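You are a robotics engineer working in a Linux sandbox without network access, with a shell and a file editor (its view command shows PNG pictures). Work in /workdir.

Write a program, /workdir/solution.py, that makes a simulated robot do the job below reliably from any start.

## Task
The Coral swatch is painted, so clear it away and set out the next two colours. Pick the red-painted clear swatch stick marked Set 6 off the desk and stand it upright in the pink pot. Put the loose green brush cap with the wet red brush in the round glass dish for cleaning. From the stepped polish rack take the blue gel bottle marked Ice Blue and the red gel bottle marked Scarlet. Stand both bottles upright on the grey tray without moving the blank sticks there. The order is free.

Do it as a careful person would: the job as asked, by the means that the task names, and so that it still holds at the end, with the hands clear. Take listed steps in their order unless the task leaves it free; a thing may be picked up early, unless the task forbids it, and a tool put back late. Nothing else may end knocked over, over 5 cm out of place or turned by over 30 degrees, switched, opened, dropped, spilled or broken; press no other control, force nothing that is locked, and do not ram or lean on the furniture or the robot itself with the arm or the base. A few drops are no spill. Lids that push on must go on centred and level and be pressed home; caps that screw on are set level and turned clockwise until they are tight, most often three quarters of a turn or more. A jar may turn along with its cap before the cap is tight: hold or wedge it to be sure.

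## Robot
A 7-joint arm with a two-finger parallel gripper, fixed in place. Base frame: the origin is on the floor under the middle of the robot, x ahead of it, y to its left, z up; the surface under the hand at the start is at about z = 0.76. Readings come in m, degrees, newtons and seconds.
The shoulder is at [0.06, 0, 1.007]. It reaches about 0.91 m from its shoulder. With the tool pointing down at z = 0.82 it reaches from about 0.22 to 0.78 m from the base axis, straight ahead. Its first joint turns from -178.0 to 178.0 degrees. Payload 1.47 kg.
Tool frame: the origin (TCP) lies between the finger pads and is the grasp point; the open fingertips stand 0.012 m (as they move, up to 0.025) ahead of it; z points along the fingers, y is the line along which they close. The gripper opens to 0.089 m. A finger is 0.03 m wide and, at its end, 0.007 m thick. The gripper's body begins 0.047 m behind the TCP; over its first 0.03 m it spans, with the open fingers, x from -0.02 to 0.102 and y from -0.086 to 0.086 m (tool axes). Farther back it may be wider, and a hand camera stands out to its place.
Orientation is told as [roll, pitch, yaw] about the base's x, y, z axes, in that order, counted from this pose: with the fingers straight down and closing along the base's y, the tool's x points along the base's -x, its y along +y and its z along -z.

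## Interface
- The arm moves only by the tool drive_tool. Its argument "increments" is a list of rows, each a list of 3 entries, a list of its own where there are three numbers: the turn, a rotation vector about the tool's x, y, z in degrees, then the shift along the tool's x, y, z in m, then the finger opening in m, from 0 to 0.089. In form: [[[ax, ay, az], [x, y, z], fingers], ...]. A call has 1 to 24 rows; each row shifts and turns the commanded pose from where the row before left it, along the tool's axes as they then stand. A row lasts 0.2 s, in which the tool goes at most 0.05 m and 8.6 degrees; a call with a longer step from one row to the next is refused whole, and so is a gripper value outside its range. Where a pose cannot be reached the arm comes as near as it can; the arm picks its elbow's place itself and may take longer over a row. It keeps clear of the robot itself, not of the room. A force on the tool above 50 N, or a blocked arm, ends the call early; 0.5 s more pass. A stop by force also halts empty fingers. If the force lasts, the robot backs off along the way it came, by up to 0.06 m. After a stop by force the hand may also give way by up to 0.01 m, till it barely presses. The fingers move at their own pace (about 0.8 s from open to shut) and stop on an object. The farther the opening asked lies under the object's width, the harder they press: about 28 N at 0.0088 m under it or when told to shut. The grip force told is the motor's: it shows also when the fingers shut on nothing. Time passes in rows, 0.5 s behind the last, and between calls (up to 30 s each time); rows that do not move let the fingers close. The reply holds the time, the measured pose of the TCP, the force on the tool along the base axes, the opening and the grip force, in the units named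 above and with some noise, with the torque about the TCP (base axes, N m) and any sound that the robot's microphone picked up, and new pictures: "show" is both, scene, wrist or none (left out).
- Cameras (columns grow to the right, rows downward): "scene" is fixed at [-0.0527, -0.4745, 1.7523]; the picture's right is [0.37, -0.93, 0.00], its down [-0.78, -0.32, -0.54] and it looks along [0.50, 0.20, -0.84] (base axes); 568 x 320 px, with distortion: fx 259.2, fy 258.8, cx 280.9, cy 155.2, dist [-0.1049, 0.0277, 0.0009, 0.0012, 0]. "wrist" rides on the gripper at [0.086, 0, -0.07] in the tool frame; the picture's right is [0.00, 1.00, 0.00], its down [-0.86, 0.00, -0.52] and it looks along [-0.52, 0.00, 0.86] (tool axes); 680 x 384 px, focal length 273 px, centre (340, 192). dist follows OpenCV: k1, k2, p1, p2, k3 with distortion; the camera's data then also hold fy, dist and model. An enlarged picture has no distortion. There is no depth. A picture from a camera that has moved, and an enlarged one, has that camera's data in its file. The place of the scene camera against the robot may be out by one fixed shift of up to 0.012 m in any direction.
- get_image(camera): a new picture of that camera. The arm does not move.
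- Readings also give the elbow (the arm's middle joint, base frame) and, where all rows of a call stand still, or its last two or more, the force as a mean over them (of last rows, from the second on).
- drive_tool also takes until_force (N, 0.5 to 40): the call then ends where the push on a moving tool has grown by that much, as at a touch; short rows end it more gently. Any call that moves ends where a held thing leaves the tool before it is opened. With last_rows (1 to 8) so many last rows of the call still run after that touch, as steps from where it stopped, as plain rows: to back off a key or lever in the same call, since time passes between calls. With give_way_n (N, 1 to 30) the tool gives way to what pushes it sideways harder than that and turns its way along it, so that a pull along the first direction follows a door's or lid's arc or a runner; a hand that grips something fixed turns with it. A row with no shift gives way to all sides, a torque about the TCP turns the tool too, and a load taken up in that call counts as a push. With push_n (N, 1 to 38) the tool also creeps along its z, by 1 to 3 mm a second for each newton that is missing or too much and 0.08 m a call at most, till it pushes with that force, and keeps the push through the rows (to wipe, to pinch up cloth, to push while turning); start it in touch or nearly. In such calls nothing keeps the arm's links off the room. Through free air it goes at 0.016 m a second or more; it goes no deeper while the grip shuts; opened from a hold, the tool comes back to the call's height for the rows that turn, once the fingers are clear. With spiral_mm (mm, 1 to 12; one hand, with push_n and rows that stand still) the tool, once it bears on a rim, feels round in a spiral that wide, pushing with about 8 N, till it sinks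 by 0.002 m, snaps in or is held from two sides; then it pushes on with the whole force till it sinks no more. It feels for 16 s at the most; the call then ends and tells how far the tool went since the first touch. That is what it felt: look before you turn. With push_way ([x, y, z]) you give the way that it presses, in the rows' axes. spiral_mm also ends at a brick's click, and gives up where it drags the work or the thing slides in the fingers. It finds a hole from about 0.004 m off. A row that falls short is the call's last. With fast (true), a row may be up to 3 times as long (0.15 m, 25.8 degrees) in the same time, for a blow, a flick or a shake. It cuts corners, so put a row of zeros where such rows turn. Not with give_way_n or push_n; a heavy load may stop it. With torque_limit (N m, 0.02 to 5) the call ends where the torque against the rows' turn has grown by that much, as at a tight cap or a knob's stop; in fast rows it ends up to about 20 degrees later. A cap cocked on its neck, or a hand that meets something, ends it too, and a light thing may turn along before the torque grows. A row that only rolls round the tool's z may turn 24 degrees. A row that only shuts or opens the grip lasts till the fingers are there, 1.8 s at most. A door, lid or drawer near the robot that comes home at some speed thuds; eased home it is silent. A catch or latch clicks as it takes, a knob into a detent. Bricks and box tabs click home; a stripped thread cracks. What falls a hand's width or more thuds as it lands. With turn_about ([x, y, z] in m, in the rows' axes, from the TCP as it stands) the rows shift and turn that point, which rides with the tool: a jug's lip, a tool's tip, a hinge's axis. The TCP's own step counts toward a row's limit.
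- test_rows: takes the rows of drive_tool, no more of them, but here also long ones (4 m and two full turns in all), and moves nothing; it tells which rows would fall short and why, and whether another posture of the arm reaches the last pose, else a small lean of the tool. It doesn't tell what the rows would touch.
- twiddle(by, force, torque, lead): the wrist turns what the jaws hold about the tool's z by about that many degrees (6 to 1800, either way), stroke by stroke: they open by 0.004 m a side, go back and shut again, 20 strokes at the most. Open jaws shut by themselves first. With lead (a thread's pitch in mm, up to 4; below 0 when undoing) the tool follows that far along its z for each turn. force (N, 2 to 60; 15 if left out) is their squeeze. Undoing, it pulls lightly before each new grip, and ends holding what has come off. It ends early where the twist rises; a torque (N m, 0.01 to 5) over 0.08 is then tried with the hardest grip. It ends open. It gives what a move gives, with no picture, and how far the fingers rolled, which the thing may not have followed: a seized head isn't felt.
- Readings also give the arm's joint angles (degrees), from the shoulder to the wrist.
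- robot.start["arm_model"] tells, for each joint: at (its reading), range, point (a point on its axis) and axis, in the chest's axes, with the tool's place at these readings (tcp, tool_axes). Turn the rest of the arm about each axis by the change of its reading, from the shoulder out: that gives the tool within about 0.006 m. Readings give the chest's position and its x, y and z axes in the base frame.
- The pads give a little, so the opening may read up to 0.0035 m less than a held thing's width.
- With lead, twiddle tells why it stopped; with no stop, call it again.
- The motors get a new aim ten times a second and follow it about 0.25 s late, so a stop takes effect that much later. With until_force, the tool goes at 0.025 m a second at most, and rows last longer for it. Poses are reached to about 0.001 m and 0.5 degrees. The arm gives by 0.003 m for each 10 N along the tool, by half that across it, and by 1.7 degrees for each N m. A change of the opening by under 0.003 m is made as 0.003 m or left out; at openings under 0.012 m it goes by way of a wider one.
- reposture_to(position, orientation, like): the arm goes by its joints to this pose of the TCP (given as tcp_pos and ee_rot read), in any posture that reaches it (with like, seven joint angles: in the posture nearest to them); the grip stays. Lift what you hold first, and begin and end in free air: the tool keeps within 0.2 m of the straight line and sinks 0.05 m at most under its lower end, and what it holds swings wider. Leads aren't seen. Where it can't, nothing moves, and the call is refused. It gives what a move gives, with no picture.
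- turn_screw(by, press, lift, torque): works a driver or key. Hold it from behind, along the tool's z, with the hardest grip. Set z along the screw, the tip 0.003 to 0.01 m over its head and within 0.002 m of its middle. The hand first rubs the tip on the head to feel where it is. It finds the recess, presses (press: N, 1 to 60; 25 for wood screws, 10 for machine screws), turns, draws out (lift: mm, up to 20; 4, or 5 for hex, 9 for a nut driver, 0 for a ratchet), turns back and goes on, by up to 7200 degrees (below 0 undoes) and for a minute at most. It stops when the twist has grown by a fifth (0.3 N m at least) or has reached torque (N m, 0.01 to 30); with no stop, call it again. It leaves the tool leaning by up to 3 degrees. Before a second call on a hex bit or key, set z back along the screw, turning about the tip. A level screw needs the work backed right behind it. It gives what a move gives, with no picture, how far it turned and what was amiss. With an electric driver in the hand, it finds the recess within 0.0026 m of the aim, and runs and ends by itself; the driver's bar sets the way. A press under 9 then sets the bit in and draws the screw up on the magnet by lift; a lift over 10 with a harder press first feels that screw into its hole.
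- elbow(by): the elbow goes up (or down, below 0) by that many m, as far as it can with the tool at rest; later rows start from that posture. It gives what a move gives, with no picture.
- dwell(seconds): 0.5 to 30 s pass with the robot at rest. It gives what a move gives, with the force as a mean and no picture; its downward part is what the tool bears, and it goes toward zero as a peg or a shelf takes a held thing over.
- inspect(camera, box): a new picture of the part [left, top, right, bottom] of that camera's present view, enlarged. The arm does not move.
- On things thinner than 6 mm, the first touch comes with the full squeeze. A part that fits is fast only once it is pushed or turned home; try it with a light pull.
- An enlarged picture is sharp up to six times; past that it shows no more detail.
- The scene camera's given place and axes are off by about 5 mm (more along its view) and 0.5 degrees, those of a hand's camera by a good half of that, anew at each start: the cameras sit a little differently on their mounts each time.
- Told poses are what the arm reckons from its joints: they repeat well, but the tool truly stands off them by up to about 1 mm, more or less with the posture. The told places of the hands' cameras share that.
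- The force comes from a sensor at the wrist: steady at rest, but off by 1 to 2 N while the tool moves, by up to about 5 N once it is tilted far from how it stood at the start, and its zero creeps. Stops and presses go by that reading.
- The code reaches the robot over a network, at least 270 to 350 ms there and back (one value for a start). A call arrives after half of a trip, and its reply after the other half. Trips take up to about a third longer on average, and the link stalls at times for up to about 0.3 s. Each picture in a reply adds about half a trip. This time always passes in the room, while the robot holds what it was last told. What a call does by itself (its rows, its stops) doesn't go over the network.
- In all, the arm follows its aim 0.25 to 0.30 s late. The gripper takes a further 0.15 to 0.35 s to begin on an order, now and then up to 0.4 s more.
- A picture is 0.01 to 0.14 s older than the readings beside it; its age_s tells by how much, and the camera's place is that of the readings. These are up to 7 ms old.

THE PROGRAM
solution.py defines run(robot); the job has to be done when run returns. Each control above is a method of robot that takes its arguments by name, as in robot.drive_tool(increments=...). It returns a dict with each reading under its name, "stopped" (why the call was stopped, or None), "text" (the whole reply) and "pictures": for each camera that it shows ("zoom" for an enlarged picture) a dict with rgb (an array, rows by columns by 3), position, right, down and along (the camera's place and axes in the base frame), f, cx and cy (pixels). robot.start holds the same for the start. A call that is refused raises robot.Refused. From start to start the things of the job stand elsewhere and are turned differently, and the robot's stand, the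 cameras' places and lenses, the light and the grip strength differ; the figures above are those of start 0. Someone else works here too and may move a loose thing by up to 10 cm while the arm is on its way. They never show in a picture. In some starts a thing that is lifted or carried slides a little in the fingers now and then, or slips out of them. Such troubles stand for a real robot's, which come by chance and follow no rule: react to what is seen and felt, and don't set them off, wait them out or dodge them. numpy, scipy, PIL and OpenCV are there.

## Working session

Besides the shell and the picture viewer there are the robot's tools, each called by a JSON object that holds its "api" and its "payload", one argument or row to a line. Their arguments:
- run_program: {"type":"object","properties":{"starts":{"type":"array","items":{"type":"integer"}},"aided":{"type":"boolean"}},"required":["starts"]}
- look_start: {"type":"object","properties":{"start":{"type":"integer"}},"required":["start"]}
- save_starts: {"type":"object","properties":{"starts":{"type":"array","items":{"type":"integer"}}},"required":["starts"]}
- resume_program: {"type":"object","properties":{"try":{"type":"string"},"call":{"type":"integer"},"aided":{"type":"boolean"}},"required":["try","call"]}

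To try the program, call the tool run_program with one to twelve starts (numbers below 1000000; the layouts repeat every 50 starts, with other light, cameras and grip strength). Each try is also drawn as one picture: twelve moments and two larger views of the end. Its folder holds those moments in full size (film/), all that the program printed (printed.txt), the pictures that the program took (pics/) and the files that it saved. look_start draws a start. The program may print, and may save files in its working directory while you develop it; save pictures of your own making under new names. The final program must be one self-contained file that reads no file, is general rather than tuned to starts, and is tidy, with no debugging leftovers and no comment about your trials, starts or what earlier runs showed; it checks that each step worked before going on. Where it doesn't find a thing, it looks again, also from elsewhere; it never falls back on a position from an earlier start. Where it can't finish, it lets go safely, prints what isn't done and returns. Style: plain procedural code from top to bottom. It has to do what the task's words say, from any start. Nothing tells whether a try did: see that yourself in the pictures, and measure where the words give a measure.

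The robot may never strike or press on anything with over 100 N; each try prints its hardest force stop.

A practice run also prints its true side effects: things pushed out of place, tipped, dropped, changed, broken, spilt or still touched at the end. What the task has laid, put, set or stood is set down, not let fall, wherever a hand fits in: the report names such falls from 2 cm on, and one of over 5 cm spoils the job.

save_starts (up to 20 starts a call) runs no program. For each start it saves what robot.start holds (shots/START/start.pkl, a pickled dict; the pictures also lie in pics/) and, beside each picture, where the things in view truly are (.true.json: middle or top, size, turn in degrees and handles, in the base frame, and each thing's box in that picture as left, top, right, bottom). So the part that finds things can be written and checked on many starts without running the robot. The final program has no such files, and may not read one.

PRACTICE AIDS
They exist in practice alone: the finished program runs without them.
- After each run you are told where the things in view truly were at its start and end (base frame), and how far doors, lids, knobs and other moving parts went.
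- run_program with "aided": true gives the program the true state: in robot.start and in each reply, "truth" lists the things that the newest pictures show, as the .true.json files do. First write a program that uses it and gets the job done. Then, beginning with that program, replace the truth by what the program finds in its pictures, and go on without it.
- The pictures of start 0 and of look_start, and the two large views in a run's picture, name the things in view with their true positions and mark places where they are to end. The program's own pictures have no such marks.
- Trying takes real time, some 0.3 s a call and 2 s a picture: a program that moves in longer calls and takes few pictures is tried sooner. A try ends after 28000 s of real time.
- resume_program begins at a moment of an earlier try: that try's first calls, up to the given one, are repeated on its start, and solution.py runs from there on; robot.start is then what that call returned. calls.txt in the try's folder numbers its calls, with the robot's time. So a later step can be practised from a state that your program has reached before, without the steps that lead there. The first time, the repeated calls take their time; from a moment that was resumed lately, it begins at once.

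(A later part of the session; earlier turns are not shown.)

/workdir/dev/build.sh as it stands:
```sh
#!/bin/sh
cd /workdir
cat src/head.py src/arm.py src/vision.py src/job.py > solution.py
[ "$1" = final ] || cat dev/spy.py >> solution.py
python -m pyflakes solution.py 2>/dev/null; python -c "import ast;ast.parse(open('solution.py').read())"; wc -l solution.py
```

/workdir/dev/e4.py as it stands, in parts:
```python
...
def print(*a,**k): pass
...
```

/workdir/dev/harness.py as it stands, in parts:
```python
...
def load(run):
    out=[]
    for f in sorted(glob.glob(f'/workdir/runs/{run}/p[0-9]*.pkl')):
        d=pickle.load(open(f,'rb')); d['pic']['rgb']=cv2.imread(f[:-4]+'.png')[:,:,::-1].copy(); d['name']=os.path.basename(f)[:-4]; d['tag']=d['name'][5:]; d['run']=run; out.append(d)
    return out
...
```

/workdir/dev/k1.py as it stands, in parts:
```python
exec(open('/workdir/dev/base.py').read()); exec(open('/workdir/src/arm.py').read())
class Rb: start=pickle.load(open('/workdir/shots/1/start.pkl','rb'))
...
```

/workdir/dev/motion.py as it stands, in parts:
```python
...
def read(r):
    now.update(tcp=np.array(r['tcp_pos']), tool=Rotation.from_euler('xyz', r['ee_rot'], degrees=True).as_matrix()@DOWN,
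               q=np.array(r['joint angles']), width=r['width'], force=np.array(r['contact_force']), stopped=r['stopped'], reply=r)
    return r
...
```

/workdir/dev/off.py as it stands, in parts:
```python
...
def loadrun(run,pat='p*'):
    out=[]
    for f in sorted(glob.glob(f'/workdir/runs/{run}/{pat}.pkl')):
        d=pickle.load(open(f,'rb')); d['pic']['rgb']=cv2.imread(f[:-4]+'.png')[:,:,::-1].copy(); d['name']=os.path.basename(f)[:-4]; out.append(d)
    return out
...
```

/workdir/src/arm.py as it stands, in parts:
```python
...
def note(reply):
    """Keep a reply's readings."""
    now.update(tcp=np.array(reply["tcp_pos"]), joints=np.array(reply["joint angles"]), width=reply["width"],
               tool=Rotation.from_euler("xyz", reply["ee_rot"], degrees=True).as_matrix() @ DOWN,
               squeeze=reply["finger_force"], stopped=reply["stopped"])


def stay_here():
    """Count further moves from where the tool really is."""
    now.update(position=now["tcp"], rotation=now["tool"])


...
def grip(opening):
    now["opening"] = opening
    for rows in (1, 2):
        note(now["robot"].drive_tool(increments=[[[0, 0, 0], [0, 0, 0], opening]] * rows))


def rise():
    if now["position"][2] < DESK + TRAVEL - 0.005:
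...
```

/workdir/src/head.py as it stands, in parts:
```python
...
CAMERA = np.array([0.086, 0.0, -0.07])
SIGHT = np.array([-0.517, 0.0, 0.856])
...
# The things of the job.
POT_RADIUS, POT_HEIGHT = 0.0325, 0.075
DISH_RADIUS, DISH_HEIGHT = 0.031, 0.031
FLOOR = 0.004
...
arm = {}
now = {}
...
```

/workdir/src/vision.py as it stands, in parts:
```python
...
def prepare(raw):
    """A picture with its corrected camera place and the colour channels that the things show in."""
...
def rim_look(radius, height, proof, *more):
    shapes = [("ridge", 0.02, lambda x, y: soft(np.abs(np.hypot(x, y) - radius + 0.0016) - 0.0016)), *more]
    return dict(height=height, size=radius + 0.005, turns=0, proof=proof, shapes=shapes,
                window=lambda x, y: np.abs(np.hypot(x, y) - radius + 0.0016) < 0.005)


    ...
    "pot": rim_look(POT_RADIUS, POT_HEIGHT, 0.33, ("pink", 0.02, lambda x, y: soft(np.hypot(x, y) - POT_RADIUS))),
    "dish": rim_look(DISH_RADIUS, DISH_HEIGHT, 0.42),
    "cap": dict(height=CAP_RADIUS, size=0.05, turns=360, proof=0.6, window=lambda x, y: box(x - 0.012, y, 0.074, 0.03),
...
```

```bash
cd /workdir && cat src/job.py
```

```text
# ---------------------------------------------------------------- looking

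def take_picture():
    now["picture"] = prepare(now["robot"].get_image(camera="wrist")["pictures"]["wrist"])
    return now["picture"]


def enlarge(point, radius):
    """An enlarged picture of what lies within a radius of a point in the newest picture."""
    picture = now["picture"]
    size = np.array(picture["light"].shape[::-1])
    part = size * np.clip(2 * radius * picture["f"] / np.linalg.norm(point - picture["position"]) / size[1], 1 / 6, 0.9)
    corner = np.clip(project(picture, point) - part / 2, 0, size - part)
    reply = now["robot"].inspect(camera="wrist", box=np.r_[corner, corner + part].astype(int).tolist())
    now["close-up"] = prepare(reply["pictures"]["zoom"])
    return now["close-up"]


def survey(offset):
    """Picture the whole desk from above."""
    stands = [(bearing, 0.38, 15) for bearing in (-50, -20, 10, 40)] + [(20, 0.6, 45), (-10, 0.6, 45)]
    stands += [(bearing, 0.52, 31) for bearing in (15, -15, -40, -62)]
    raws = []
    for bearing, distance, lean in stands:
        swing_over(around_base(bearing + offset, distance, 0.3), attitude(bearing + offset, lean), OPEN)
        raws.append(now["robot"].get_image(camera="wrist")["pictures"]["wrist"])
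    calibrate(raws)
    now["overview"] = [prepare(raw) for raw in raws]
    now["clutter"] = find_clutter(now["overview"])


def look_at(point, lean, twist=0, distance=0.27):
    """Aim the hand's camera at a point, as near to the given lean of the fingers as the arm allows."""
    for extra in (0, 12, -12, 24, -24):
        rotation = attitude(outward(point) + twist, lean + extra)
        position = point - rotation @ (CAMERA + SIGHT * distance)
        if easiest_posture(position, rotation)[0] < 90:
            break
    swing_over(position, rotation, OPEN)
    glide(position, rotation)


def recognise(name, near, reach):
    """Find a thing near a point from where the hand is, and keep its place if an enlarged picture bears it out."""
    look = LOOKS[name]
    found = find_flat(take_picture(), name, near, reach)
    if found["score"] < 0.5 * look["proof"]:
        return None
    picture = enlarge(found["place"], look["size"] + 0.012)
    found = find_flat(picture, name, found["place"], 0.008)
    if name in BOTTLES:
        fit, found["place"] = fit_disc(picture, name, found["place"])
        if fit < 0.8 or not -0.015 < found["place"][2] - DESK - BOTTLE_HEIGHT < 0.08:
            return None
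    if found["score"] < look["proof"]:
        return None
    seen[name] = found
    return found


def look_for(name, near):
    """Look down at a point for a thing; a second view from aside moves the glare."""
    lean = np.interp(distance_out(near), (0.18, 0.44, 0.6), (-5, 31, 55 if name in BOTTLES else 31))
    for twist, less in ((0, 0), (25, 15)):
        look_at(near, lean - less, twist)
        if recognise(name, near, 0.15):
            return True
    return False


def locate(name):
    """Find a thing where it was last seen, else at its likeliest places in the survey, else in a new survey."""
    if name in seen and look_for(name, seen.pop(name)["place"]):
        return seen[name]
    for fresh in (False, True):
        if fresh:
            now["surveys"] += 1
            survey((8, -8, 0)[now["surveys"] % 3])
        guesses = [find_flat(picture, name, sight_line(picture, picture["cx"], 150, LOOKS[name]["height"]), 0.34)
                   for picture in now["overview"]]
        tried = []
        for guess in sorted(guesses, key=lambda found: -found["score"]):
            place = guess["place"]
            if len(tried) < 2 and place[0] > 0.15 and distance_out(place) < 0.95 and all(apart(place, t) > 0.1 for t in tried):
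                tried.append(place)
                if look_for(name, place):
                    return seen[name]
    raise Missing(f"the {name} is nowhere to be seen")


def confirm(name, play):
    """Look at a thing once more just before the hand gets there."""
    before = seen[name]
    found = recognise(name, before["place"], 0.12)
    if not found:
        raise Setback(f"the {name} is no longer in sight")
    if apart(found["place"], before["place"]) > play or abs(wrapped(found["heading"] - before["heading"])) > 12:
        raise Setback(f"the {name} has been moved")
    return found


def clutter_but(place, radius):
    """The clutter without the thing that is to be picked, and without the pot and the dish, which are known better."""
    keep = apart(now["clutter"], place) > radius
    for name in ("pot", "dish"):
        if name in seen:
            keep &= apart(now["clutter"], seen[name]["place"]) > 0.05
    return now["clutter"][keep]


# ---------------------------------------------------------------- holding

def holding():
    return now["width"] > now["opening"] + 0.004


def check_hold(name):
    if not holding():
        raise Setback(f"the {name} is not in the fingers")


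def as_when_taken(picture):
    """A picture as if the hand still stood where it took what it holds."""
    position, rotation = now["origin"]
    back = rotation @ now["tool"].T
    axes = {key: back @ picture[key] for key in ("right", "down", "along")}
    return dict(picture, position=position + back @ (picture["position"] - now["tcp"]), **axes)


def set_down(depth, force):
    """Lower the hand until it is stopped twice at the same height."""
    bottom = now["position"] - UP * depth
    while glide(bottom, step=0.002, touch=force):
        height = now["position"][2]
        if glide(now["position"] - UP * 0.004, step=0.001, touch=force) and now["position"][2] > height - 0.002:
            return True
        if now["position"][2] <= bottom[2]:
            break
    return False


def release(opening, back):
    grip(opening)
    now.update(origin=None, lost=False)
    glide(now["position"] + back, step=0.01)
    rise()


def recover(name):
    """After a setback, put back what may still be held and get the hand clear."""
    if now["origin"] is not None and (now["lost"] or not (name == "stick" or holding())):
        now["origin"], seen[name]["place"][:2] = None, now["position"][:2]
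    if now["origin"] is not None:
        position, rotation = now["origin"]
        with contextlib.suppress(Setback):
            if apart(position, now["position"]) > 0.02:
                carry(position, rotation, max(0.17, now["position"][2] - DESK), (0.33, 0.56), name == "stick", **GENTLY)
            glide(position + UP * 0.03, rotation, **GENTLY)
        with contextlib.suppress(Setback):
            set_down(now["position"][2] - DESK, 1.5)
    with contextlib.suppress(Setback):
        release(min(now["width"] + 0.012, OPEN), UP * 0.03)


# ---------------------------------------------------------------- the swatch stick

def pinch_pose(stick, reach, lean, twist=0):
    """The pose that sets the fingertips' lower corners on the desk, a reach from the stick's foot."""
    rotation = attitude(stick["heading"] + twist, lean)
    corner = at_height(stick["place"] + way(stick["heading"]) * (MARK_TO_FOOT - reach), 0)
    return corner - rotation @ CORNER, rotation


def is_free(position, rotation, opening, clutter, gap=0.008):
    return (clearance(hand_points(position, rotation, opening), clutter) > gap
            and easiest_posture(position, rotation)[0] < 110)


def pinch_lean(stick, gap=0.008):
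    """A lean of the fingers that holds the stick well enough to carry it; None if there is no room for one."""
    clutter = clutter_but(stick["place"], 0.03)
    return next((lean for lean in (52, 45) if is_free(*pinch_pose(stick, 0.066, lean), 0.024, clutter, gap)), None)


def pinch(reach, lean, twist=0):
    """Take the thin stick by its edges with the fingertips on the desk; a hard squeeze would press it out of them."""
    position, rotation = pinch_pose(seen["stick"], reach, lean, twist)
    swing_over(position, rotation, 0.024)
    glide(position + UP * 0.03, rotation)
    position, rotation = pinch_pose(confirm("stick", 0.008), reach, lean, twist)
    if glide(position + UP * 0.006, rotation, step=0.004, touch=4) or not glide(position - UP * 0.008, step=0.002, touch=2):
        raise Setback("the fingers did not meet the desk where it should be")
    now["origin"] = touched, _ = now["position"], rotation
    opening = STICK_WIDTH - 0.0002
    for _ in range(8):
        glide(touched - UP * 0.0015)
        grip(opening)
        glide(touched + UP * 0.001)
        if 0.5 < now["squeeze"] < 4.5:
            break
        opening += 0.0002 if now["squeeze"] > 0.5 else -0.0003
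    return touched


def foot_in_hand(picture):
    """The held stick's foot in the tool frame."""
    found = find_flat(as_when_taken(picture), "stick", seen["stick"]["place"], 0.012)
    if found["score"] < 0.55:
        raise Setback("the stick is not in the fingers as it was taken")
    position, rotation = now["origin"]
    return (found["place"] + way(found["heading"]) * MARK_TO_FOOT - position) @ rotation


def slide_stick(stick):
    """Draw the stick just over the desk to where it can be pinched, by the shortest way that is free."""
    middle = stick["place"] - way(stick["heading"]) * (0.05 - MARK_TO_FOOT)
    clutter = clutter_but(stick["place"], 0.03)
    moves = itertools.product((0, 0.04, 0.08, 0.12), (0, 0.05, -0.05, 0.1, -0.1), range(-180, 181, 20), (0.045, 0.03, 0.065))
    for x, y, angle, reach in sorted(moves, key=lambda m: np.hypot(m[0], m[1]) + abs(m[2]) / 900 + 3 * abs(m[3] - 0.045)):
        path = [dict(place=middle + np.array([x, y, 0]) * share + way(stick["heading"] + angle * share) * (0.05 - MARK_TO_FOOT),
                     heading=stick["heading"] + angle * share) for share in np.linspace(0, 1, 7)]
        swept = np.concatenate([s["place"] + np.outer(np.linspace(-0.07, 0.03, 11), way(s["heading"])) for s in path])
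        if clearance(swept[11:], clutter) < min(0.012, clearance(swept[:11], clutter)) or not pinch_lean(path[-1], 0.02):
            continue
        for lean, twist in ((25, 0), (25, 180), (15, 0), (15, 180)):
            poses = [pinch_pose(s, reach, lean, twist) for s in path]
            if all(clearance(hand_points(*pose, 0.024), clutter) > 0.004 for pose in poses) and can_follow(poses):
                offset = pinch(reach, lean, twist) - poses[0][0]
                follow([(position + offset + UP * 0.004, rotation) for position, rotation in poses], step=0.006, spin=3)
                glide(now["position"] - UP * 0.003)
                seen["stick"] = path[-1]
                release(0.024, UP * 0.02)
                return
    raise Setback("there is no room to take it")


def can_follow(poses):
    joints = easiest_posture(*poses[0])[1]
    for pose in poses:
        joints = None if joints is None else inverse(*pose, joints)
        if joints is None or strain(joints) > 110:
            return False
    return True


def stand_in_pot(foot, slant):
    """Stand the held stick on the pot's floor close to the wall, so that it comes to rest nearly upright.

    foot is its foot in the tool frame, slant its angle to the fingers."""
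    for _ in range(3):
        pot = seen["pot"]["place"]
        away = way(outward(pot))
        rotation = attitude(outward(pot), 5 - slant)
        position = at_height(pot, FLOOR) - away * 0.0165 - rotation @ foot
        above = position + away * 0.005 + UP * (POT_HEIGHT + 0.025)
        carry(above, rotation, above[2] - DESK, (0.33, 0.6), now["carried"] == 0, **GENTLY)
        now["carried"] += 1
        moved = apart(confirm("pot", 0.13)["place"], pot)
        if moved < 0.008 and np.linalg.norm(foot_in_hand(now["picture"]) - foot) < 0.004:
            break
        foot = foot_in_hand(now["picture"])
    else:
        raise Setback("the pot does not stay in place")
    follow([(position + away * 0.005 + UP * 0.004, rotation), (position + UP * 0.004, rotation)], step=0.006)
    glide(position - UP * 0.005, step=0.001, touch=0.8)
    release(0.015, -rotation[:, 2] * 0.06)


def stick_in_pot():
    """How the stick stands in the pot; None if it is not seen there."""
    pot = seen["pot"]["place"]
    for twist, lean in ((0, 0), (90, 5), (-90, 5)):
        look_at(pot, lean, twist, 0.22)
        pot = (recognise("pot", pot, 0.12) or locate("pot"))["place"]
        found = find_stick_in_pot(enlarge(pot, 0.045), pot)
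        if found["score"] > 0.55:
            return found
    return None


def put_stick_in_pot():
    locate("pot")
    stick = locate("stick")
    if not pinch_lean(stick):
        slide_stick(stick)
        stick = locate("stick")
    lean = pinch_lean(stick)
    if not lean:
        raise Setback("there is no room to take it")
    touched = pinch(0.066, lean)
    glide(touched + UP * 0.036, step=0.004)
    now["carried"] = 0
    stand_in_pot(foot_in_hand(take_picture()), 90 - lean)


def stick_is_done():
    found = stick_in_pot()
    return bool(found) and found["lean"] < 28


# ---------------------------------------------------------------- the brush cap

def put_cap_in_dish():
    locate("dish")
    cap = locate("cap")

    def grasp(cap, lean):
        rotation = attitude(cap["heading"] + 180, lean)
        lowest = min((rotation @ (CORNER * [side, 1, 1]))[2] for side in (1, -1))
        return at_height(cap["place"] - rotation[:, 2] * 0.02, 0.003 - lowest), rotation

    clutter = clutter_but(cap["place"], 0.022)
    lean = next((lean for lean in (0, -15, 15) if is_free(*grasp(cap, lean), 0.03, clutter, 0.003)), 0)
    position, rotation = grasp(cap, lean)
    swing_over(position, rotation, 0.03)
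    glide(position + UP * 0.045, rotation)
    confirm("cap", 0.008)
    if glide(position, step=0.004, touch=3):
        raise Setback("the fingers met something")
    grip(0.005)
    now["origin"] = position, rotation
    check_hold("cap")
    brush = rotation.T @ (cap["place"] + way(cap["heading"]) * 0.0435 - position)

    dish = seen["dish"]["place"]
    rotation = attitude(outward(dish), 38 + lean)
    lookout = dish - rotation @ (CAMERA + SIGHT * 0.22) - way(outward(dish)) * 0.03
    carry(lookout, rotation, 0.14, (0.3, 0.62), False, step=0.03, spin=6)
    check_hold("cap")
    dish = confirm("dish", 0.13)["place"]
    position = at_height(dish, FLOOR + 0.005) - way(outward(dish)) * 0.017 - rotation @ brush
    follow([(position + UP * 0.07, rotation), (position + UP * 0.035, rotation)], step=0.02)
    check_hold("cap")
    glide(position - UP * 0.009, step=0.002, touch=1)
    seen["cap"]["place"] = at_height(dish, CAP_RADIUS)
    release(0.022, -rotation[:, 2] * 0.05)


def cap_is_done():
    dish = locate("dish")["place"]
    grid = plane(dish, 0.045, 0.001, 0.02)
    for channel, level, least, farthest in (("green", 0.05, 120, 0.03), ("red", 0.15, 15, 0.026)):
        points = grid[(top_view(now["close-up"], channel, grid) > level) & (apart(grid, dish) < 0.042)]
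        if len(points) < least or apart(np.median(points, axis=0), dish) > farthest:
            return False
    return True


# ---------------------------------------------------------------- the bottles

def choose_spot(first):
    """A free spot on the tray: a far one for the first bottle, so that it is not in the way of the second."""
    tray = locate("tray")
    points, room = free_spots(now["close-up"], tray)
    if room.max() < 0.014:
        raise Setback("there is no room on the tray")
    far = (points - tray["place"]) @ way(outward(tray["place"]))
    return points[np.argmax(room + np.clip((0.08 if first else -0.08) * far, -0.003, 0.003))]


def bottle_grasp(top, heading):
    rotation = attitude(heading, 55)
    return top - UP * 0.01 - rotation[:, 2] * 0.012, rotation


def put_bottle_on_tray(name):
    spot = choose_spot(name == BOTTLES[0])
    top = locate(name)["place"]
    heading = outward(top)
    position, rotation = bottle_grasp(top, heading)
    hover = position - rotation[:, 2] * 0.035 + UP * 0.025
    swing_over(hover - way(heading) * 0.04, rotation, 0.032)
    glide(hover, rotation)
    position, rotation = bottle_grasp(confirm(name, 0.015)["place"], heading)
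    follow([(position - rotation[:, 2] * 0.03 + UP * 0.015, rotation), (position, rotation)], step=0.01)
    top = confirm(name, 0.006)["place"]
    grip(0.0)
    now["origin"] = position, rotation
    check_hold(name)
    glide(position + UP * 0.07, step=0.01)
    check_hold(name)

    position, rotation = bottle_grasp(spot + UP * BOTTLE_HEIGHT, outward(spot))
    carry(position, rotation, max(0.145, now["position"][2] - DESK), (0.56, 0.56), False, step=0.035, spin=6)
    glide(position + UP * 0.035, step=0.02)
    check_hold(name)
    if not set_down(0.045, 1.5):
        raise Setback("the bottle did not meet the tray")
    seen[name]["place"] = spot + UP * BOTTLE_HEIGHT
    release(0.028, UP * 0.03 - rotation[:, 2] * 0.03)


def bottle_is_done(name):
    tray = locate("tray")
    found = recognise(name, tray["place"] + UP * BOTTLE_HEIGHT, 0.1)
    if not found:
        return False
    offset = found["place"] - tray["place"]
    return bool(abs(offset[2] - BOTTLE_HEIGHT) < 0.015
                and box(offset @ way(tray["heading"]), offset @ way(tray["heading"] + 90), *(TRAY_SIZE - 0.02)))


# ---------------------------------------------------------------- the job

def attempt(name, action, is_done):
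    """Work at one step until it is seen to be done."""
    for _ in range(6):
        try:
            action()
            if is_done():
                return True
        except Setback as setback:
            print(f"Setback with the {name}: {setback}.")
            recover(name)
            if isinstance(setback, Missing):
                break
    return False


def run(robot):
    begin(robot)
    now["surveys"] = 0
    survey(0)
    locate("dish")
    steps = [("stick", "the swatch stick is not standing in the pink pot", put_stick_in_pot, stick_is_done),
             ("cap", "the brush cap is not in the glass dish", put_cap_in_dish, cap_is_done),
             ("blue", "the Ice Blue bottle is not on the tray", lambda: put_bottle_on_tray("blue"), lambda: bottle_is_done("blue")),
             ("red", "the Scarlet bottle is not on the tray", lambda: put_bottle_on_tray("red"), lambda: bottle_is_done("red"))]
    undone = [lack for name, lack, action, is_done in steps if not attempt(name, action, is_done)]
    rise()
    print("Not done: " + "; ".join(undone) + "." if undone else "The job is done.")
```

```bash
cd /workdir && cat dev/spy.py && cat dev/lg.sh && cat dev/sm.py && cat dev/off.py && ls dev runs | head -120
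```

```text
# ======== dev logging ========
import pickle, time as _time, traceback
np.set_printoptions(precision=4, suppress=True, linewidth=200)
LOGF=open('log.txt','w'); PICS=[]; STACK=[]; CALLS=[0]
def log(*a): print('%5.0f c%d'%(now.get('clock',0),CALLS[0]),' '*len(STACK),*a,file=LOGF,flush=True)
def brief(v):
    if isinstance(v,dict): return 'pic' if 'light' in v else '{'+' '.join('%s=%s'%(k,brief(x)) for k,x in v.items())+'}'
    if isinstance(v,np.ndarray): return 'R%s'%np.round(heading_and_lean(v)) if v.shape==(3,3) else str(v.round(4)) if v.size<9 else 'arr'
    if isinstance(v,(list,tuple)): return '('+','.join(brief(x) for x in v[-3:])+')'
    if isinstance(v,(float,np.floating)): return '%.4g'%v
    return 'fn' if callable(v) else str(v)
class Spy:
    def __init__(s,r): s.r=r; s.start=r.start; s.Refused=r.Refused
    def __getattr__(s,n):
        def call(**kw):
            CALLS[0]+=1
            try: r=getattr(s.r,n)(**kw)
            except s.Refused as e: log('REFUSED',n,e); raise
            if 'clock' in r: now['clock']=r['clock']
            if 'tcp_pos' in r: log('.',n[:5],len(kw.get('increments',[])),np.array(r['tcp_pos']),'q',np.round(r['joint angles']),'F',r['contact_force'],'w',r['width'],r['finger_force'],(r['stopped'] or '')[:60],r.get('sound') or '')
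            for k,pic in (r.get('pictures') or {}).items():
                name='p%03d_%s%s'%(len(PICS),'_'.join(STACK[-3:]).replace('recognise','rec'),'_z' if k=='zoom' else ''); PICS.append(name)
                cv2.imwrite(name+'.png',pic['rgb'][:,:,::-1]); now['truth']=r.get('truth')
                pickle.dump(dict(pic={k:v for k,v in pic.items() if k!='rgb'},truth=r.get('truth'),tcp=now['tcp'],tool=now['tool'],width=now['width'],lens=dict(lens)),open(name+'.pkl','wb')); log('PIC',name)
                if now['origin'] is not None and r.get('truth') and k!='zoom':
                    t=min(r['truth'],key=lambda t:np.linalg.norm(np.array(t.get('centre',t.get('top')))-now['tcp']))
                    log('INHAND',t['name'],np.round((np.array(t.get('centre',t.get('top')))-now['tcp'])@now['tool']*1000),'tilt',t.get('tilt'),'w',now['width'])
            return r
        return call
TRUE=dict(stick='swatch stick',pot='brush pot',dish='glass dish',cap='brush cap',tray='swatch tray',blue='gel polish bottle',red='gel polish bottle')
def near_truth(name,p):
    l=[t for t in now.get('truth') or [] if t['name']==TRUE.get(name.split()[0])]
    if l:
        t=min(l,key=lambda t:np.linalg.norm(np.array(t.get('centre',t.get('top')))-p)); return 'TRUE %s yaw %s tilt %s'%(t.get('centre',t.get('top')),t.get('yaw'),t.get('tilt'))
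    return ''
def traced(n,push):
    f=globals()[n]
    def g(*a,**k):
        if push: log('>',n,*[brief(x) for x in a]); STACK.append(a[0].replace(' ','') if n=='attempt' else n)
        t=_time.process_time()
        try: r=f(*a,**k)
        except Setback as e:
            if push: STACK.pop(); log('!',n,e)
            raise
        if push: STACK.pop()
        extra=near_truth(a[0],r['place']) if n=='recognise' and r else near_truth('stick',r['foot']) if n=='find_stick_in_pot' else ''
        if n=='find_flat' and STACK[-1]=='locate' and r['score']<0.75*LOOKS[a[1]]['proof']: return r
        if r is not None or n=='recognise': log('<',n,*([] if push else [brief(x) for x in a]),'=',brief(r),extra,'cpu %.1f'%(_time.process_time()-t))
        return r
    globals()[n]=g
for n in 'attempt survey locate recognise confirm recover pinch slide_stick stand_in_pot foot_in_hand stick_in_pot set_down release carry choose_spot cap_is_done bottle_is_done restand_stick stand_up_bottle slid_in_hand'.split():
    if n in globals(): traced(n,True)
for n in 'find_flat fit_disc find_stick_in_pot'.split(): traced(n,False)
_run=run
def run(robot):
    try: _run(Spy(robot))
    except Exception: traceback.print_exc(file=LOGF); LOGF.flush(); raise
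    finally: log('END',lens); print('t',now.get('clock'),'pics',len(PICS),'cpu',round(_time.process_time()))
#!/bin/sh
# compact view of a log: lg.sh RUN [extra grep -v pattern]
grep -v -E "^ *[0-9]+ c[0-9]+ +(\. |PIC|< find_flat|> recognise|< locate|< confirm|> confirm|> locate|> release|> carry${2:+|$2})" /workdir/runs/$1/log.txt | sed 's/  */ /g; s/ cpu [0-9.]*$//; s/score=//; s/place=//; s/heading=/h/' | cut -c1-170
import re,sys,glob
for f in sorted(sum((glob.glob(f'/workdir/runs/{g}/log.txt') for g in sys.argv[1:]),[])):
    sc={}; ev=[]; name=None; sq=[]; inp=False
    for l in open(f):
        m=re.search(r'> recognise (\w+)',l)
        if m: name=m[1]
        m=re.search(r'< recognise = (?:None|\{score=([\d.]+))',l)
        if m: sc.setdefault(name,[]).append(float(m[1] or 0))
        m=re.search(r'< stick_in_pot = \{score=([\d.]+).*lean=([\d.]+)',l)
        if m: ev.append('lean%.0f(%.2f)'%(float(m[2]),float(m[1])))
        m=re.search(r'> (slide_stick|restand_stick|stand_up\w*|recover \w+|survey -?\d+|pinch [\d. ]+)',l)
        if m and m[1]!='survey 0': ev.append(m[1].strip().replace(' ','_')+'@'+l.split()[1])
        m=re.search(r'(REFUSED \w+|left the tool|fell short|Traceback)',l)
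        if m and ' ! ' not in l: ev.append(m[1].replace(' ','_')+'@'+l.split()[1])
        m=re.search(r'< foot_in_hand = \[([^\]]*)',l)
        if m: ev.append('foot'+','.join('%.0f'%(float(v)*1000) for v in m[1].split()))
        m=re.search(r'< (\w+_is_done) = False',l)
        if m: ev.append(m[1]+'=F@'+l.split()[1])
    print(f.split('/')[-2],' '.join('%s%.2f%s'%(k[:2],min([x for x in v if x] or [0]),'!'*v.count(0)) for k,v in sc.items()),'|',' '.join(ev))
import sys,glob,pickle,os,time
for f in ('head','arm','vision','job'): exec(open(f'/workdir/src/{f}.py').read())
np.set_printoptions(precision=4,suppress=True,linewidth=200)
def loadrun(run,pat='p*'):
    out=[]
    for f in sorted(glob.glob(f'/workdir/runs/{run}/{pat}.pkl')):
        d=pickle.load(open(f,'rb')); d['pic']['rgb']=cv2.imread(f[:-4]+'.png')[:,:,::-1].copy(); d['name']=os.path.basename(f)[:-4]; out.append(d)
    return out
class Rb: start=pickle.load(open('/workdir/shots/1/start.pkl','rb'))
begin(Rb)
def overview(run):
    S=loadrun(run,'p00[0-9]_survey*')[:10]
    lens['shift']=np.zeros(3); now['width']=S[0]['width']; calibrate([d['pic'] for d in S])
    now['overview']=[prepare(d['pic']) for d in S]
    T={}
    for d in S:
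        for t in d['truth'] or []: t.setdefault('centre',t.get('top')); T[(t['name'],tuple(np.round(t['centre'],2)))]=t
    return S,list(T.values())
dev:
a.png
a1.py
a2.py
ahead.py
b.png
base.py
build.sh
c1.py
c2.py
c3.py
c4.py
c5.py
c6.py
c7.py
c8.py
cl.py
cl2.py
d1.py
devlog.py
e1.py
e2.py
e3.py
e4.py
e5.py
e6.py
e7.py
ev1.py
ev2.py
ev3.py
ev4.py
ev5.py
harness.py
k1.py
kin.py
lg.sh
lib0.py
lib1.py
m_scene.png
m_wrist.png
mont.py
motion.py
off.py
r1.py
sheet.py
sm.py
solution_027.py
spy.py
t1.py
tab.py
true_shift.pkl
vis0.py
x1.py
x2.py
x3.py
x4.py

runs:
002_start1
003_start0
004_start0
005_start0
006_start10
007_start10
008_start10
008_start16
008_start3
008_start8
009_start10
009_start2
010_start51
010_start53
010_start54
010_start55
010_start56
010_start57
011_start53
011_start54
011_start56
011_start60
012_start60
013_start51
013_start60
014_start51
014_start60
015_start60
016_start60
017_start10
017_start60
018_start50
018_start52
018_start58
018_start59
018_start62
018_start65
019_start51
020_start59
021_start51
022_start52
023_start52
024_start52
025_start52
026_start52
027_start53
027_start54
027_start56
027_start57
027_start58
027_start59
027_start60
027_start62
```

View /workdir/start0/pics/000_scene.png

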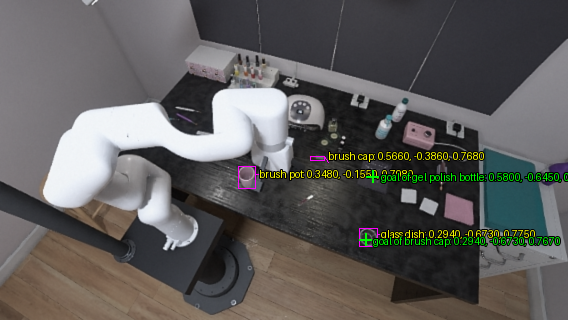

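```bash
cd /workdir && python - <<'EOF'
import re
def sub(path, a, b, n=1):
    s=open(path).read()
    assert s.count(a)>=1, (path,a)
    open(path,'w').write(s.replace(a,b) if n==0 else s.replace(a,b,n))
sub('src/head.py','POT_RADIUS, POT_HEIGHT = 0.0325, 0.075','POT_RADIUS, POT_HEIGHT = 0.033, 0.075')
sub('src/head.py','DISH_RADIUS, DISH_HEIGHT = 0.031, 0.031','DISH_RADIUS, DISH_HEIGHT = 0.032, 0.031')
sub('src/vision.py','"dish": rim_look(DISH_RADIUS, DISH_HEIGHT, 0.42)','"dish": rim_look(DISH_RADIUS, DISH_HEIGHT, 0.52)')
sub('src/arm.py','''        note(now["robot"].drive_tool(increments=[[[0, 0, 0], [0, 0, 0], opening]] * rows))
''','''        note(now["robot"].drive_tool(increments=[[[0, 0, 0], [0, 0, 0], opening]] * rows))
        if now["stopped"]:
            stay_here()
''')
sub('src/job.py','''def take_picture():
    now["picture"] = prepare(now["robot"].get_image(camera="wrist")["pictures"]["wrist"])
    return now["picture"]
''','''def snapshot():
    """A raw picture from the hand's camera, taken once the arm is at rest."""
    for _ in range(4):
        raw = now["robot"].get_image(camera="wrist")["pictures"]["wrist"]
        before = now["joints"]
        note(now["robot"].dwell(seconds=0.5))
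        if np.abs(now["joints"] - before).max() < 0.5:
            break
    return raw


def take_picture():
    now["picture"] = prepare(snapshot())
    return now["picture"]
''')
sub('src/job.py','raws.append(now["robot"].get_image(camera="wrist")["pictures"]["wrist"])','raws.append(snapshot())')
sub('src/job.py','''    return points[np.argmax(room + np.clip((0.08 if first else -0.08) * far, -0.003, 0.003))]''','''    return points[np.argmax(np.minimum(room, 0.018) + (0.02 if first else -0.02) * far)]''')
EOF
grep -n "c1[0-9] \|c2[0-9] " runs/027_start53/log.txt | head -5; grep -n "recognise = None" -B12 runs/027_start53/log.txt | cut -c1-200 | head -40
```

```text
11:   15 c10   . repos 0 [0.3502 0.2445 1.0609] q [ 39. -32.   1. 135.   1.  61.  -0.] F [0.1, -0.8, 0.1] w 0.0888 0.0  
12:   16 c11   . drive 1 [0.351  0.2448 1.0598] q [ 39. -32.   1. 135.   1.  61.  -1.] F [-0.3, -0.3, 0.1] w 0.0888 0.2  
13:   16 c12   PIC p003_survey
14:   19 c13   . repos 0 [0.6242 0.2055 1.0594] q [ 22.  -2.  -2. 125.  -0.  12.   0.] F [0.2, -0.2, 0.2] w 0.0888 0.1  
15:   20 c14   . drive 1 [0.6237 0.2052 1.0599] q [ 22.  -2.  -2. 125.  -0.  12.   0.] F [0.1, -0.4, -0.2] w 0.0888 0.0  
200-  184 c109   . drive 1 [ 0.5693 -0.3499  0.789 ] q [-29.  40.  -6.  90.   5.  50.  36.] F [0.0, -0.7, 0.6] w 0.0152 22.1  
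201-  185 c110   . drive 2 [ 0.5693 -0.3499  0.789 ] q [-29.  40.  -6.  90.   5.  50.  36.] F [0.1, -0.9, 0.5] w 0.0152 21.9  
202-  185 c110   > carry [ 0.357  -0.4002  0.9013] R[-53.  38.] 0.14 (0.3,0.62) False
203-  187 c111    . drive 5 [ 0.5687 -0.35    0.9011] q [-29.  32.  -8.  84.   4.  64.  37.] F [0.3, -0.9, 0.4] w 0.0152 22.3  
204-  189 c112    . drive 9 [ 0.3565 -0.398   0.9005] q [-39.  -2. -21. 149. -35.  -6.  29.] F [0.4, 0.5, -0.4] w 0.0152 21.4  
205-  189 c112   > confirm dish 0.13
206-  189 c112    > recognise dish [ 0.4053 -0.4653  0.791 ] 0.12
207-  189 c113     PIC p030_cap_confirm_rec
208-  189 c113     INHAND brush cap [-10.   3.  21.] tilt 52 w 0.0152
209-  189 c113     < find_flat pic dish [ 0.4053 -0.4653  0.791 ] 0.12 = {score=0.2593 place=[ 0.4079 -0.3471  0.791 ] heading=0}  cpu 0.0
210-  189 c114     PIC p031_cap_confirm_rec_z
211-  189 c114     < find_flat pic dish [ 0.4079 -0.3471  0.791 ] 0.008 = {score=0.1969 place=[ 0.4074 -0.3499  0.791 ] heading=0}  cpu 0.1
212:  189 c114    < recognise = None  cpu 0.1
```

```bash
cd /workdir && cat > dev/t2.py <<'EOF'
exec(open('/workdir/dev/off.py').read())
for s in sorted(os.listdir('shots'),key=int):
    st=pickle.load(open(f'shots/{s}/start.pkl','rb')); note(st); p=st['pictures']['wrist']
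    print(s,(np.array(p['position'])-now['tcp'])@now['tool'],np.array(p['along'])@now['tool'],p['f'],p['cx'],p['cy'],p['rgb'].shape)
for run in ('027_start53','027_start54'):
    e=[]
    for d in loadrun(run):
        if d['name'].endswith('_z'): continue
        p=d['pic']; e.append((np.linalg.norm(np.array(p['position'])-d['tcp']-d['tool']@CAMERA)*1000, np.degrees(np.linalg.norm(np.array(p['along'])-d['tool']@SIGHT))))
    print(np.round(np.array(e).T,1))
EOF
python dev/t2.py
```

```text
0 [ 0.086   0.0007 -0.0706] [-0.5156 -0.0024  0.8568] 273.2 340.0 192.0 (384, 680, 3)
1 [ 0.0853  0.0003 -0.0705] [-0.5172 -0.0002  0.8559] 273.2 340.0 192.0 (384, 680, 3)
2 [ 0.0857 -0.0007 -0.0705] [-0.5178 -0.0001  0.8555] 273.2 340.0 192.0 (384, 680, 3)
3 [ 0.087  -0.0006 -0.0703] [-0.5177  0.0002  0.8555] 273.2 340.0 192.0 (384, 680, 3)
4 [ 0.0857 -0.0011 -0.071 ] [-0.5165 -0.0007  0.8564] 273.2 340.0 192.0 (384, 680, 3)
5 [ 0.0855  0.0007 -0.0704] [-0.5167  0.0009  0.8562] 273.2 340.0 192.0 (384, 680, 3)
6 [ 0.0858  0.0011 -0.0707] [-0.5178 -0.0009  0.8555] 273.2 340.0 192.0 (384, 680, 3)
7 [ 0.0871 -0.0001 -0.0703] [-0.5175  0.0011  0.8557] 273.2 340.0 192.0 (384, 680, 3)
8 [ 0.0861 -0.0009 -0.0705] [-0.5171  0.0007  0.8559] 273.2 340.0 192.0 (384, 680, 3)
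9 [ 0.0854 -0.     -0.0704] [-0.5155 -0.0004  0.8569] 273.2 340.0 192.0 (384, 680, 3)
10 [ 0.087  -0.0003 -0.0704] [-0.5182 -0.0001  0.8552] 273.2 340.0 192.0 (384, 680, 3)
11 [ 0.0872  0.0002 -0.0707] [-0.516   0.0011  0.8566] 273.2 340.0 192.0 (384, 680, 3)
12 [ 0.0869  0.0008 -0.0707] [-0.5167  0.0014  0.8561] 273.2 340.0 192.0 (384, 680, 3)
13 [ 0.0864 -0.0007 -0.0702] [-0.5183  0.0008  0.8552] 273.2 340.0 192.0 (384, 680, 3)
14 [ 0.085   0.0007 -0.0705] [-0.5172 -0.0005  0.8559] 273.2 340.0 192.0 (384, 680, 3)
15 [ 0.0857 -0.0006 -0.0706] [-0.5166 -0.0006  0.8562] 273.2 340.0 192.0 (384, 680, 3)
16 [ 0.0858  0.0004 -0.0706] [-0.5175  0.0017  0.8556] 273.2 340.0 192.0 (384, 680, 3)
17 [ 0.0853  0.0006 -0.0706] [-0.5165 -0.0015  0.8563] 273.2 340.0 192.0 (384, 680, 3)
18 [ 0.087   0.0006 -0.0707] [-0.5171 -0.0008  0.8559] 273.2 340.0 192.0 (384, 680, 3)
19 [ 0.0872  0.0001 -0.0705] [-0.5159  0.0014  0.8566] 273.2 340.0 192.0 (384, 680, 3)
[[1.2 0.8 0.7 0.7 1.1 1.2 0.8 1.  1.1 1.1 1.  0.9 1.1 1.6 1.2 1.2 0.7 0.7 1.  2.  6.  0.6 1.1 1.5 0.3 1.1 0.7 1.3 1.2 1.1 0.7 0.7 1.2 1.2 0.7 1.  1.1 1.3]
 [0.1 0.1 0.1 0.1 0.2 0.2 0.1 0.2 0.1 0.2 0.2 0.1 0.1 0.2 0.1 0.1 0.  0.2 0.2 0.3 0.3 0.2 0.1 0.1 0.1 0.2 0.1 0.1 0.3 0.1 0.2 0.2 0.1 0.1 0.1 0.2 0.1 0.1]]
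[[1.  1.2 1.  0.8 1.4 0.8 0.9 1.6 1.3 1.2 1.4 1.3 1.1 1.4 1.  1.4 1.2 1.1 1.  1.5 1.4 1.4 1.1 1.  1.6 0.8 1.3 1.4 0.8 1.4 1.2 1.2 1.4 1.6]
 [0.2 0.2 0.1 0.1 0.1 0.1 0.1 0.1 0.2 0.1 0.1 0.1 0.2 0.2 0.1 0.2 0.2 0.1 0.1 0.2 0.1 0.1 0.1 0.2 0.1 0.1 0.1 0.1 0.1 0.2 0.1 0.1 0.1 0.1]]
```

```bash
cd /workdir && python - <<'EOF'
def sub(path, a, b, n=1):
    s=open(path).read()
    assert s.count(a)>=1, (path,a)
    open(path,'w').write(s.replace(a,b) if n==0 else s.replace(a,b,n))
sub('src/job.py','''        before = now["joints"]
        note(now["robot"].dwell(seconds=0.5))
        if np.abs(now["joints"] - before).max() < 0.5:
            break
''','''        if np.linalg.norm(raw["position"] - now["tcp"] - now["tool"] @ CAMERA) < 0.0025:
            break
        note(now["robot"].dwell(seconds=0.5))
''')
EOF
cat > dev/sub.py <<'EOF'
def sub(path, a, b, n=1):
    path='/workdir/src/'+path+'.py'
    s=open(path).read()
    assert s.count(a)>=1, (path,a)
    open(path,'w').write(s.replace(a,b) if n==0 else s.replace(a,b,n))
EOF
dev/build.sh
```

```text
1083 solution.py
```

{"api": "run_program", "payload": {
  "starts": [10],
  "aided": true
}}

```text
start 10: the program ran to its end; ended at 537 s after 305 calls; force stops 0; side effects: none; picture: runs/028_start10/film.png
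truly, at the start (base frame, m): swatch stick middle [0.364, -0.278, 0.762], turned -86.0 degrees; brush pot middle [0.406, 0.204, 0.798], turned 160.0 degrees; gel polish bottle middle [0.84, 0.179, 0.785], turned -121.0 degrees; swatch tray top [0.58, -0.595, 0.763], turned -90.0 degrees; gel polish bottle middle [0.908, 0.138, 0.817], turned -106.0 degrees; brush cap middle [0.566, -0.336, 0.768], turned 16.0 degrees; glass dish middle [0.315, -0.556, 0.775], turned 14.0 degrees; marker cap middle [0.517, -0.112, 0.766], turned 17.0 degrees; marker pen middle [0.501, -0.061, 0.766], turned 17.0 degrees; gel polish bottle middle [0.541, -0.232, 0.78], turned 44.0 degrees; gel polish box lid middle [0.614, -0.058, 0.779], turned to -0.0 degrees (shut 0.0, open 150.0); gel polish box middle [0.616, -0.057, 0.769], turned -72.0 degrees; ten second key middle [0.751, -0.162, 0.851], slid to -0.0 (shut 0.0, open 0.002); thirty second key middle [0.766, -0.18, 0.855], slid to -0.0 (shut 0.0, open 0.002); low heat key middle [0.757, -0.222, 0.851], slid to -0.0 (shut 0.0, open 0.002); mixing cup middle [0.679, -0.039, 0.768], turned -90.0 degrees
truly, at the end (base frame, m): brush pot middle [0.406, 0.204, 0.798], turned 160.0 degrees; gel polish bottle middle [0.525, -0.635, 0.783], turned 172.0 degrees; swatch tray top [0.58, -0.595, 0.763], turned -90.0 degrees; gel polish bottle middle [0.524, -0.558, 0.783], turned 179.0 degrees; glass dish middle [0.315, -0.556, 0.775], turned 14.0 degrees; brush cap middle [0.524, -0.558, 0.797], turned 179.0 degrees; brush cap middle [0.525, -0.635, 0.797], turned 172.0 degrees; swatch stick middle [0.555, -0.597, 0.765], turned 86.0 degrees; swatch stick middle [0.582, -0.595, 0.765], turned 91.0 degrees; swatch tray middle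 [0.58, -0.595, 0.764], turned -90.0 degrees; swatch stick middle [0.609, -0.597, 0.765], turned 88.0 degrees; swatch stick middle [0.636, -0.595, 0.765], turned 93.0 degrees; brush cap middle [0.646, -0.421, 0.794], turned -89.0 degrees; brush cap middle [0.673, -0.42, 0.794], turned 3.0 degrees; cleanser pump middle [0.799, -0.58, 0.888], slid to -0.0 (shut 0.0, open 0.012); base coat bottle middle [0.646, -0.421, 0.78], turned -89.0 degrees
truly, parts that move: gel polish box lid turns from 0 (shut) to 150 (open) degrees: -0 at the start, -0 to -0 on the way, -0 at the end; ten second key slides from 0 (shut) to 2 (open) mm: -0 at the start, -0 to -0 on the way, -0 at the end; thirty second key slides from 0 (shut) to 2 (open) mm: -0 at the start, -0 to -0 on the way, -0 at the end; low heat key slides from 0 (shut) to 2 (open) mm: -0 at the start, -0 to -0 on the way, -0 at the end; nail tip case lid turns from 0 (shut) to 115 (open) degrees: -0 at the start, -0 to -0 on the way, -0 at the end; sixty second key slides from 0 (shut) to 2 (open) mm: -0 at the start, -0 to -0 on the way, -0 at the end; cleanser pump slides from 0 (shut) to 12 (open) mm: -0 at the start, -0 to -0 on the way, -0 at the end
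Setback with the stick: the stick is not in the fingers as it was taken.
Setback with the cap: stopped in row 5: the held thing left the tool; the commanded pose is now the measured one.
The job is done.
t 537.3 pics 73 cpu 37
```

```bash
cd /workdir && python dev/sm.py '028*' && dev/lg.sh 028_start10 '< recognise|< fit_disc' | head -90
```

```text
028_start10 di0.81 po0.64 st0.96 ca0.82 tr0.81 bl0.54 re0.74 | pinch_0.066_52@c46 foot20,-1,68 recover_stick@c78 pinch_0.066_52@c103 left_the_tool@c116 foot27,0,78 foot26,0,77 lean11(0.87) left_the_tool@c170 recover_cap@c170
 0 c0 > survey 0
 43 c35 > attempt stick fn fn
 64 c46 > pinch 0.066 52
 96 c68 < pinch = [ 0.3671 -0.3035 0.7872]
 99 c70 INHAND swatch stick [-33. 0. 59.] tilt 0 w 0.0104
 99 c70 > foot_in_hand pic
 99 c70 < foot_in_hand = [ 0.0196 -0.0014 0.0677]
 99 c70 > stand_in_pot [ 0.0196 -0.0014 0.0677] 38
 131 c77 INHAND brush pot [ 66. -1. 117.] tilt 0 w 0.0104
 131 c78 > foot_in_hand pic
 131 c78 ! foot_in_hand the stick is not in the fingers as it was taken
 131 c78 ! stand_in_pot the stick is not in the fingers as it was taken
 131 c78 > recover stick
 164 c85 > set_down 0.0572 1.5
 170 c87 < set_down = True
 191 c103 > pinch 0.066 52
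 220 c121 < pinch = [ 0.3652 -0.3034 0.7874]
 223 c123 INHAND swatch stick [-4. -0. 36.] tilt 0 w 0.0104
 223 c123 > foot_in_hand pic
 223 c123 < foot_in_hand = [0.027 0.0004 0.0775]
 223 c123 > stand_in_pot [0.027 0.0004 0.0775] 38
 255 c130 INHAND swatch stick [-4. 0. 37.] tilt 85 w 0.0104
 255 c131 > foot_in_hand pic
 255 c131 < foot_in_hand = [0.0263 0.0003 0.0766]
 270 c137 > stick_in_pot
 277 c145 < find_stick_in_pot pic [0.4063 0.2037 0.835 ] = {0.8692 h223.7 lean=11.47 foot=[0.3952 0.1963 0.764 ] up=[-0.1438 -0.1373 0.98 ]} TRUE [0.389, 0.19, 0.814] yaw
 277 c145 < stick_in_pot = {0.8692 h223.7 lean=11.47 foot=[0.3952 0.1963 0.764 ] up=[-0.1438 -0.1373 0.98 ]}
 277 c145 < attempt = True
 277 c145 > attempt cap fn fn
 323 c170 ! carry stopped in row 5: the held thing left the tool; the commanded pose is now the measured one
 323 c170 > recover cap
 374 c202 INHAND brush cap [-13. 1. 22.] tilt 52 w 0.0152
 389 c209 > cap_is_done
 396 c216 < cap_is_done = True
 396 c216 < attempt = True
 396 c216 > attempt blue fn fn
 396 c216 > choose_spot True
 406 c222 < choose_spot = [ 0.5279 -0.636 0.764 ]
 444 c245 > set_down 0.045 1.5
 451 c247 < set_down = True
 457 c251 > bottle_is_done blue
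 465 c260 < bottle_is_done = True
 465 c260 < attempt = True
 465 c260 > attempt red fn fn
 465 c260 > choose_spot False
 472 c266 < choose_spot = [ 0.5262 -0.5546 0.764 ]
 514 c289 > set_down 0.045 1.5
 518 c291 < set_down = True
 525 c295 > bottle_is_done red
 534 c304 < bottle_is_done = True
 534 c304 < attempt = True
 537 c305 END {'shift': array([0. , 0.0002, 0. ]), 'gain': array([0.9758, 0.9985, 1.0269], dtype=float32)}
```

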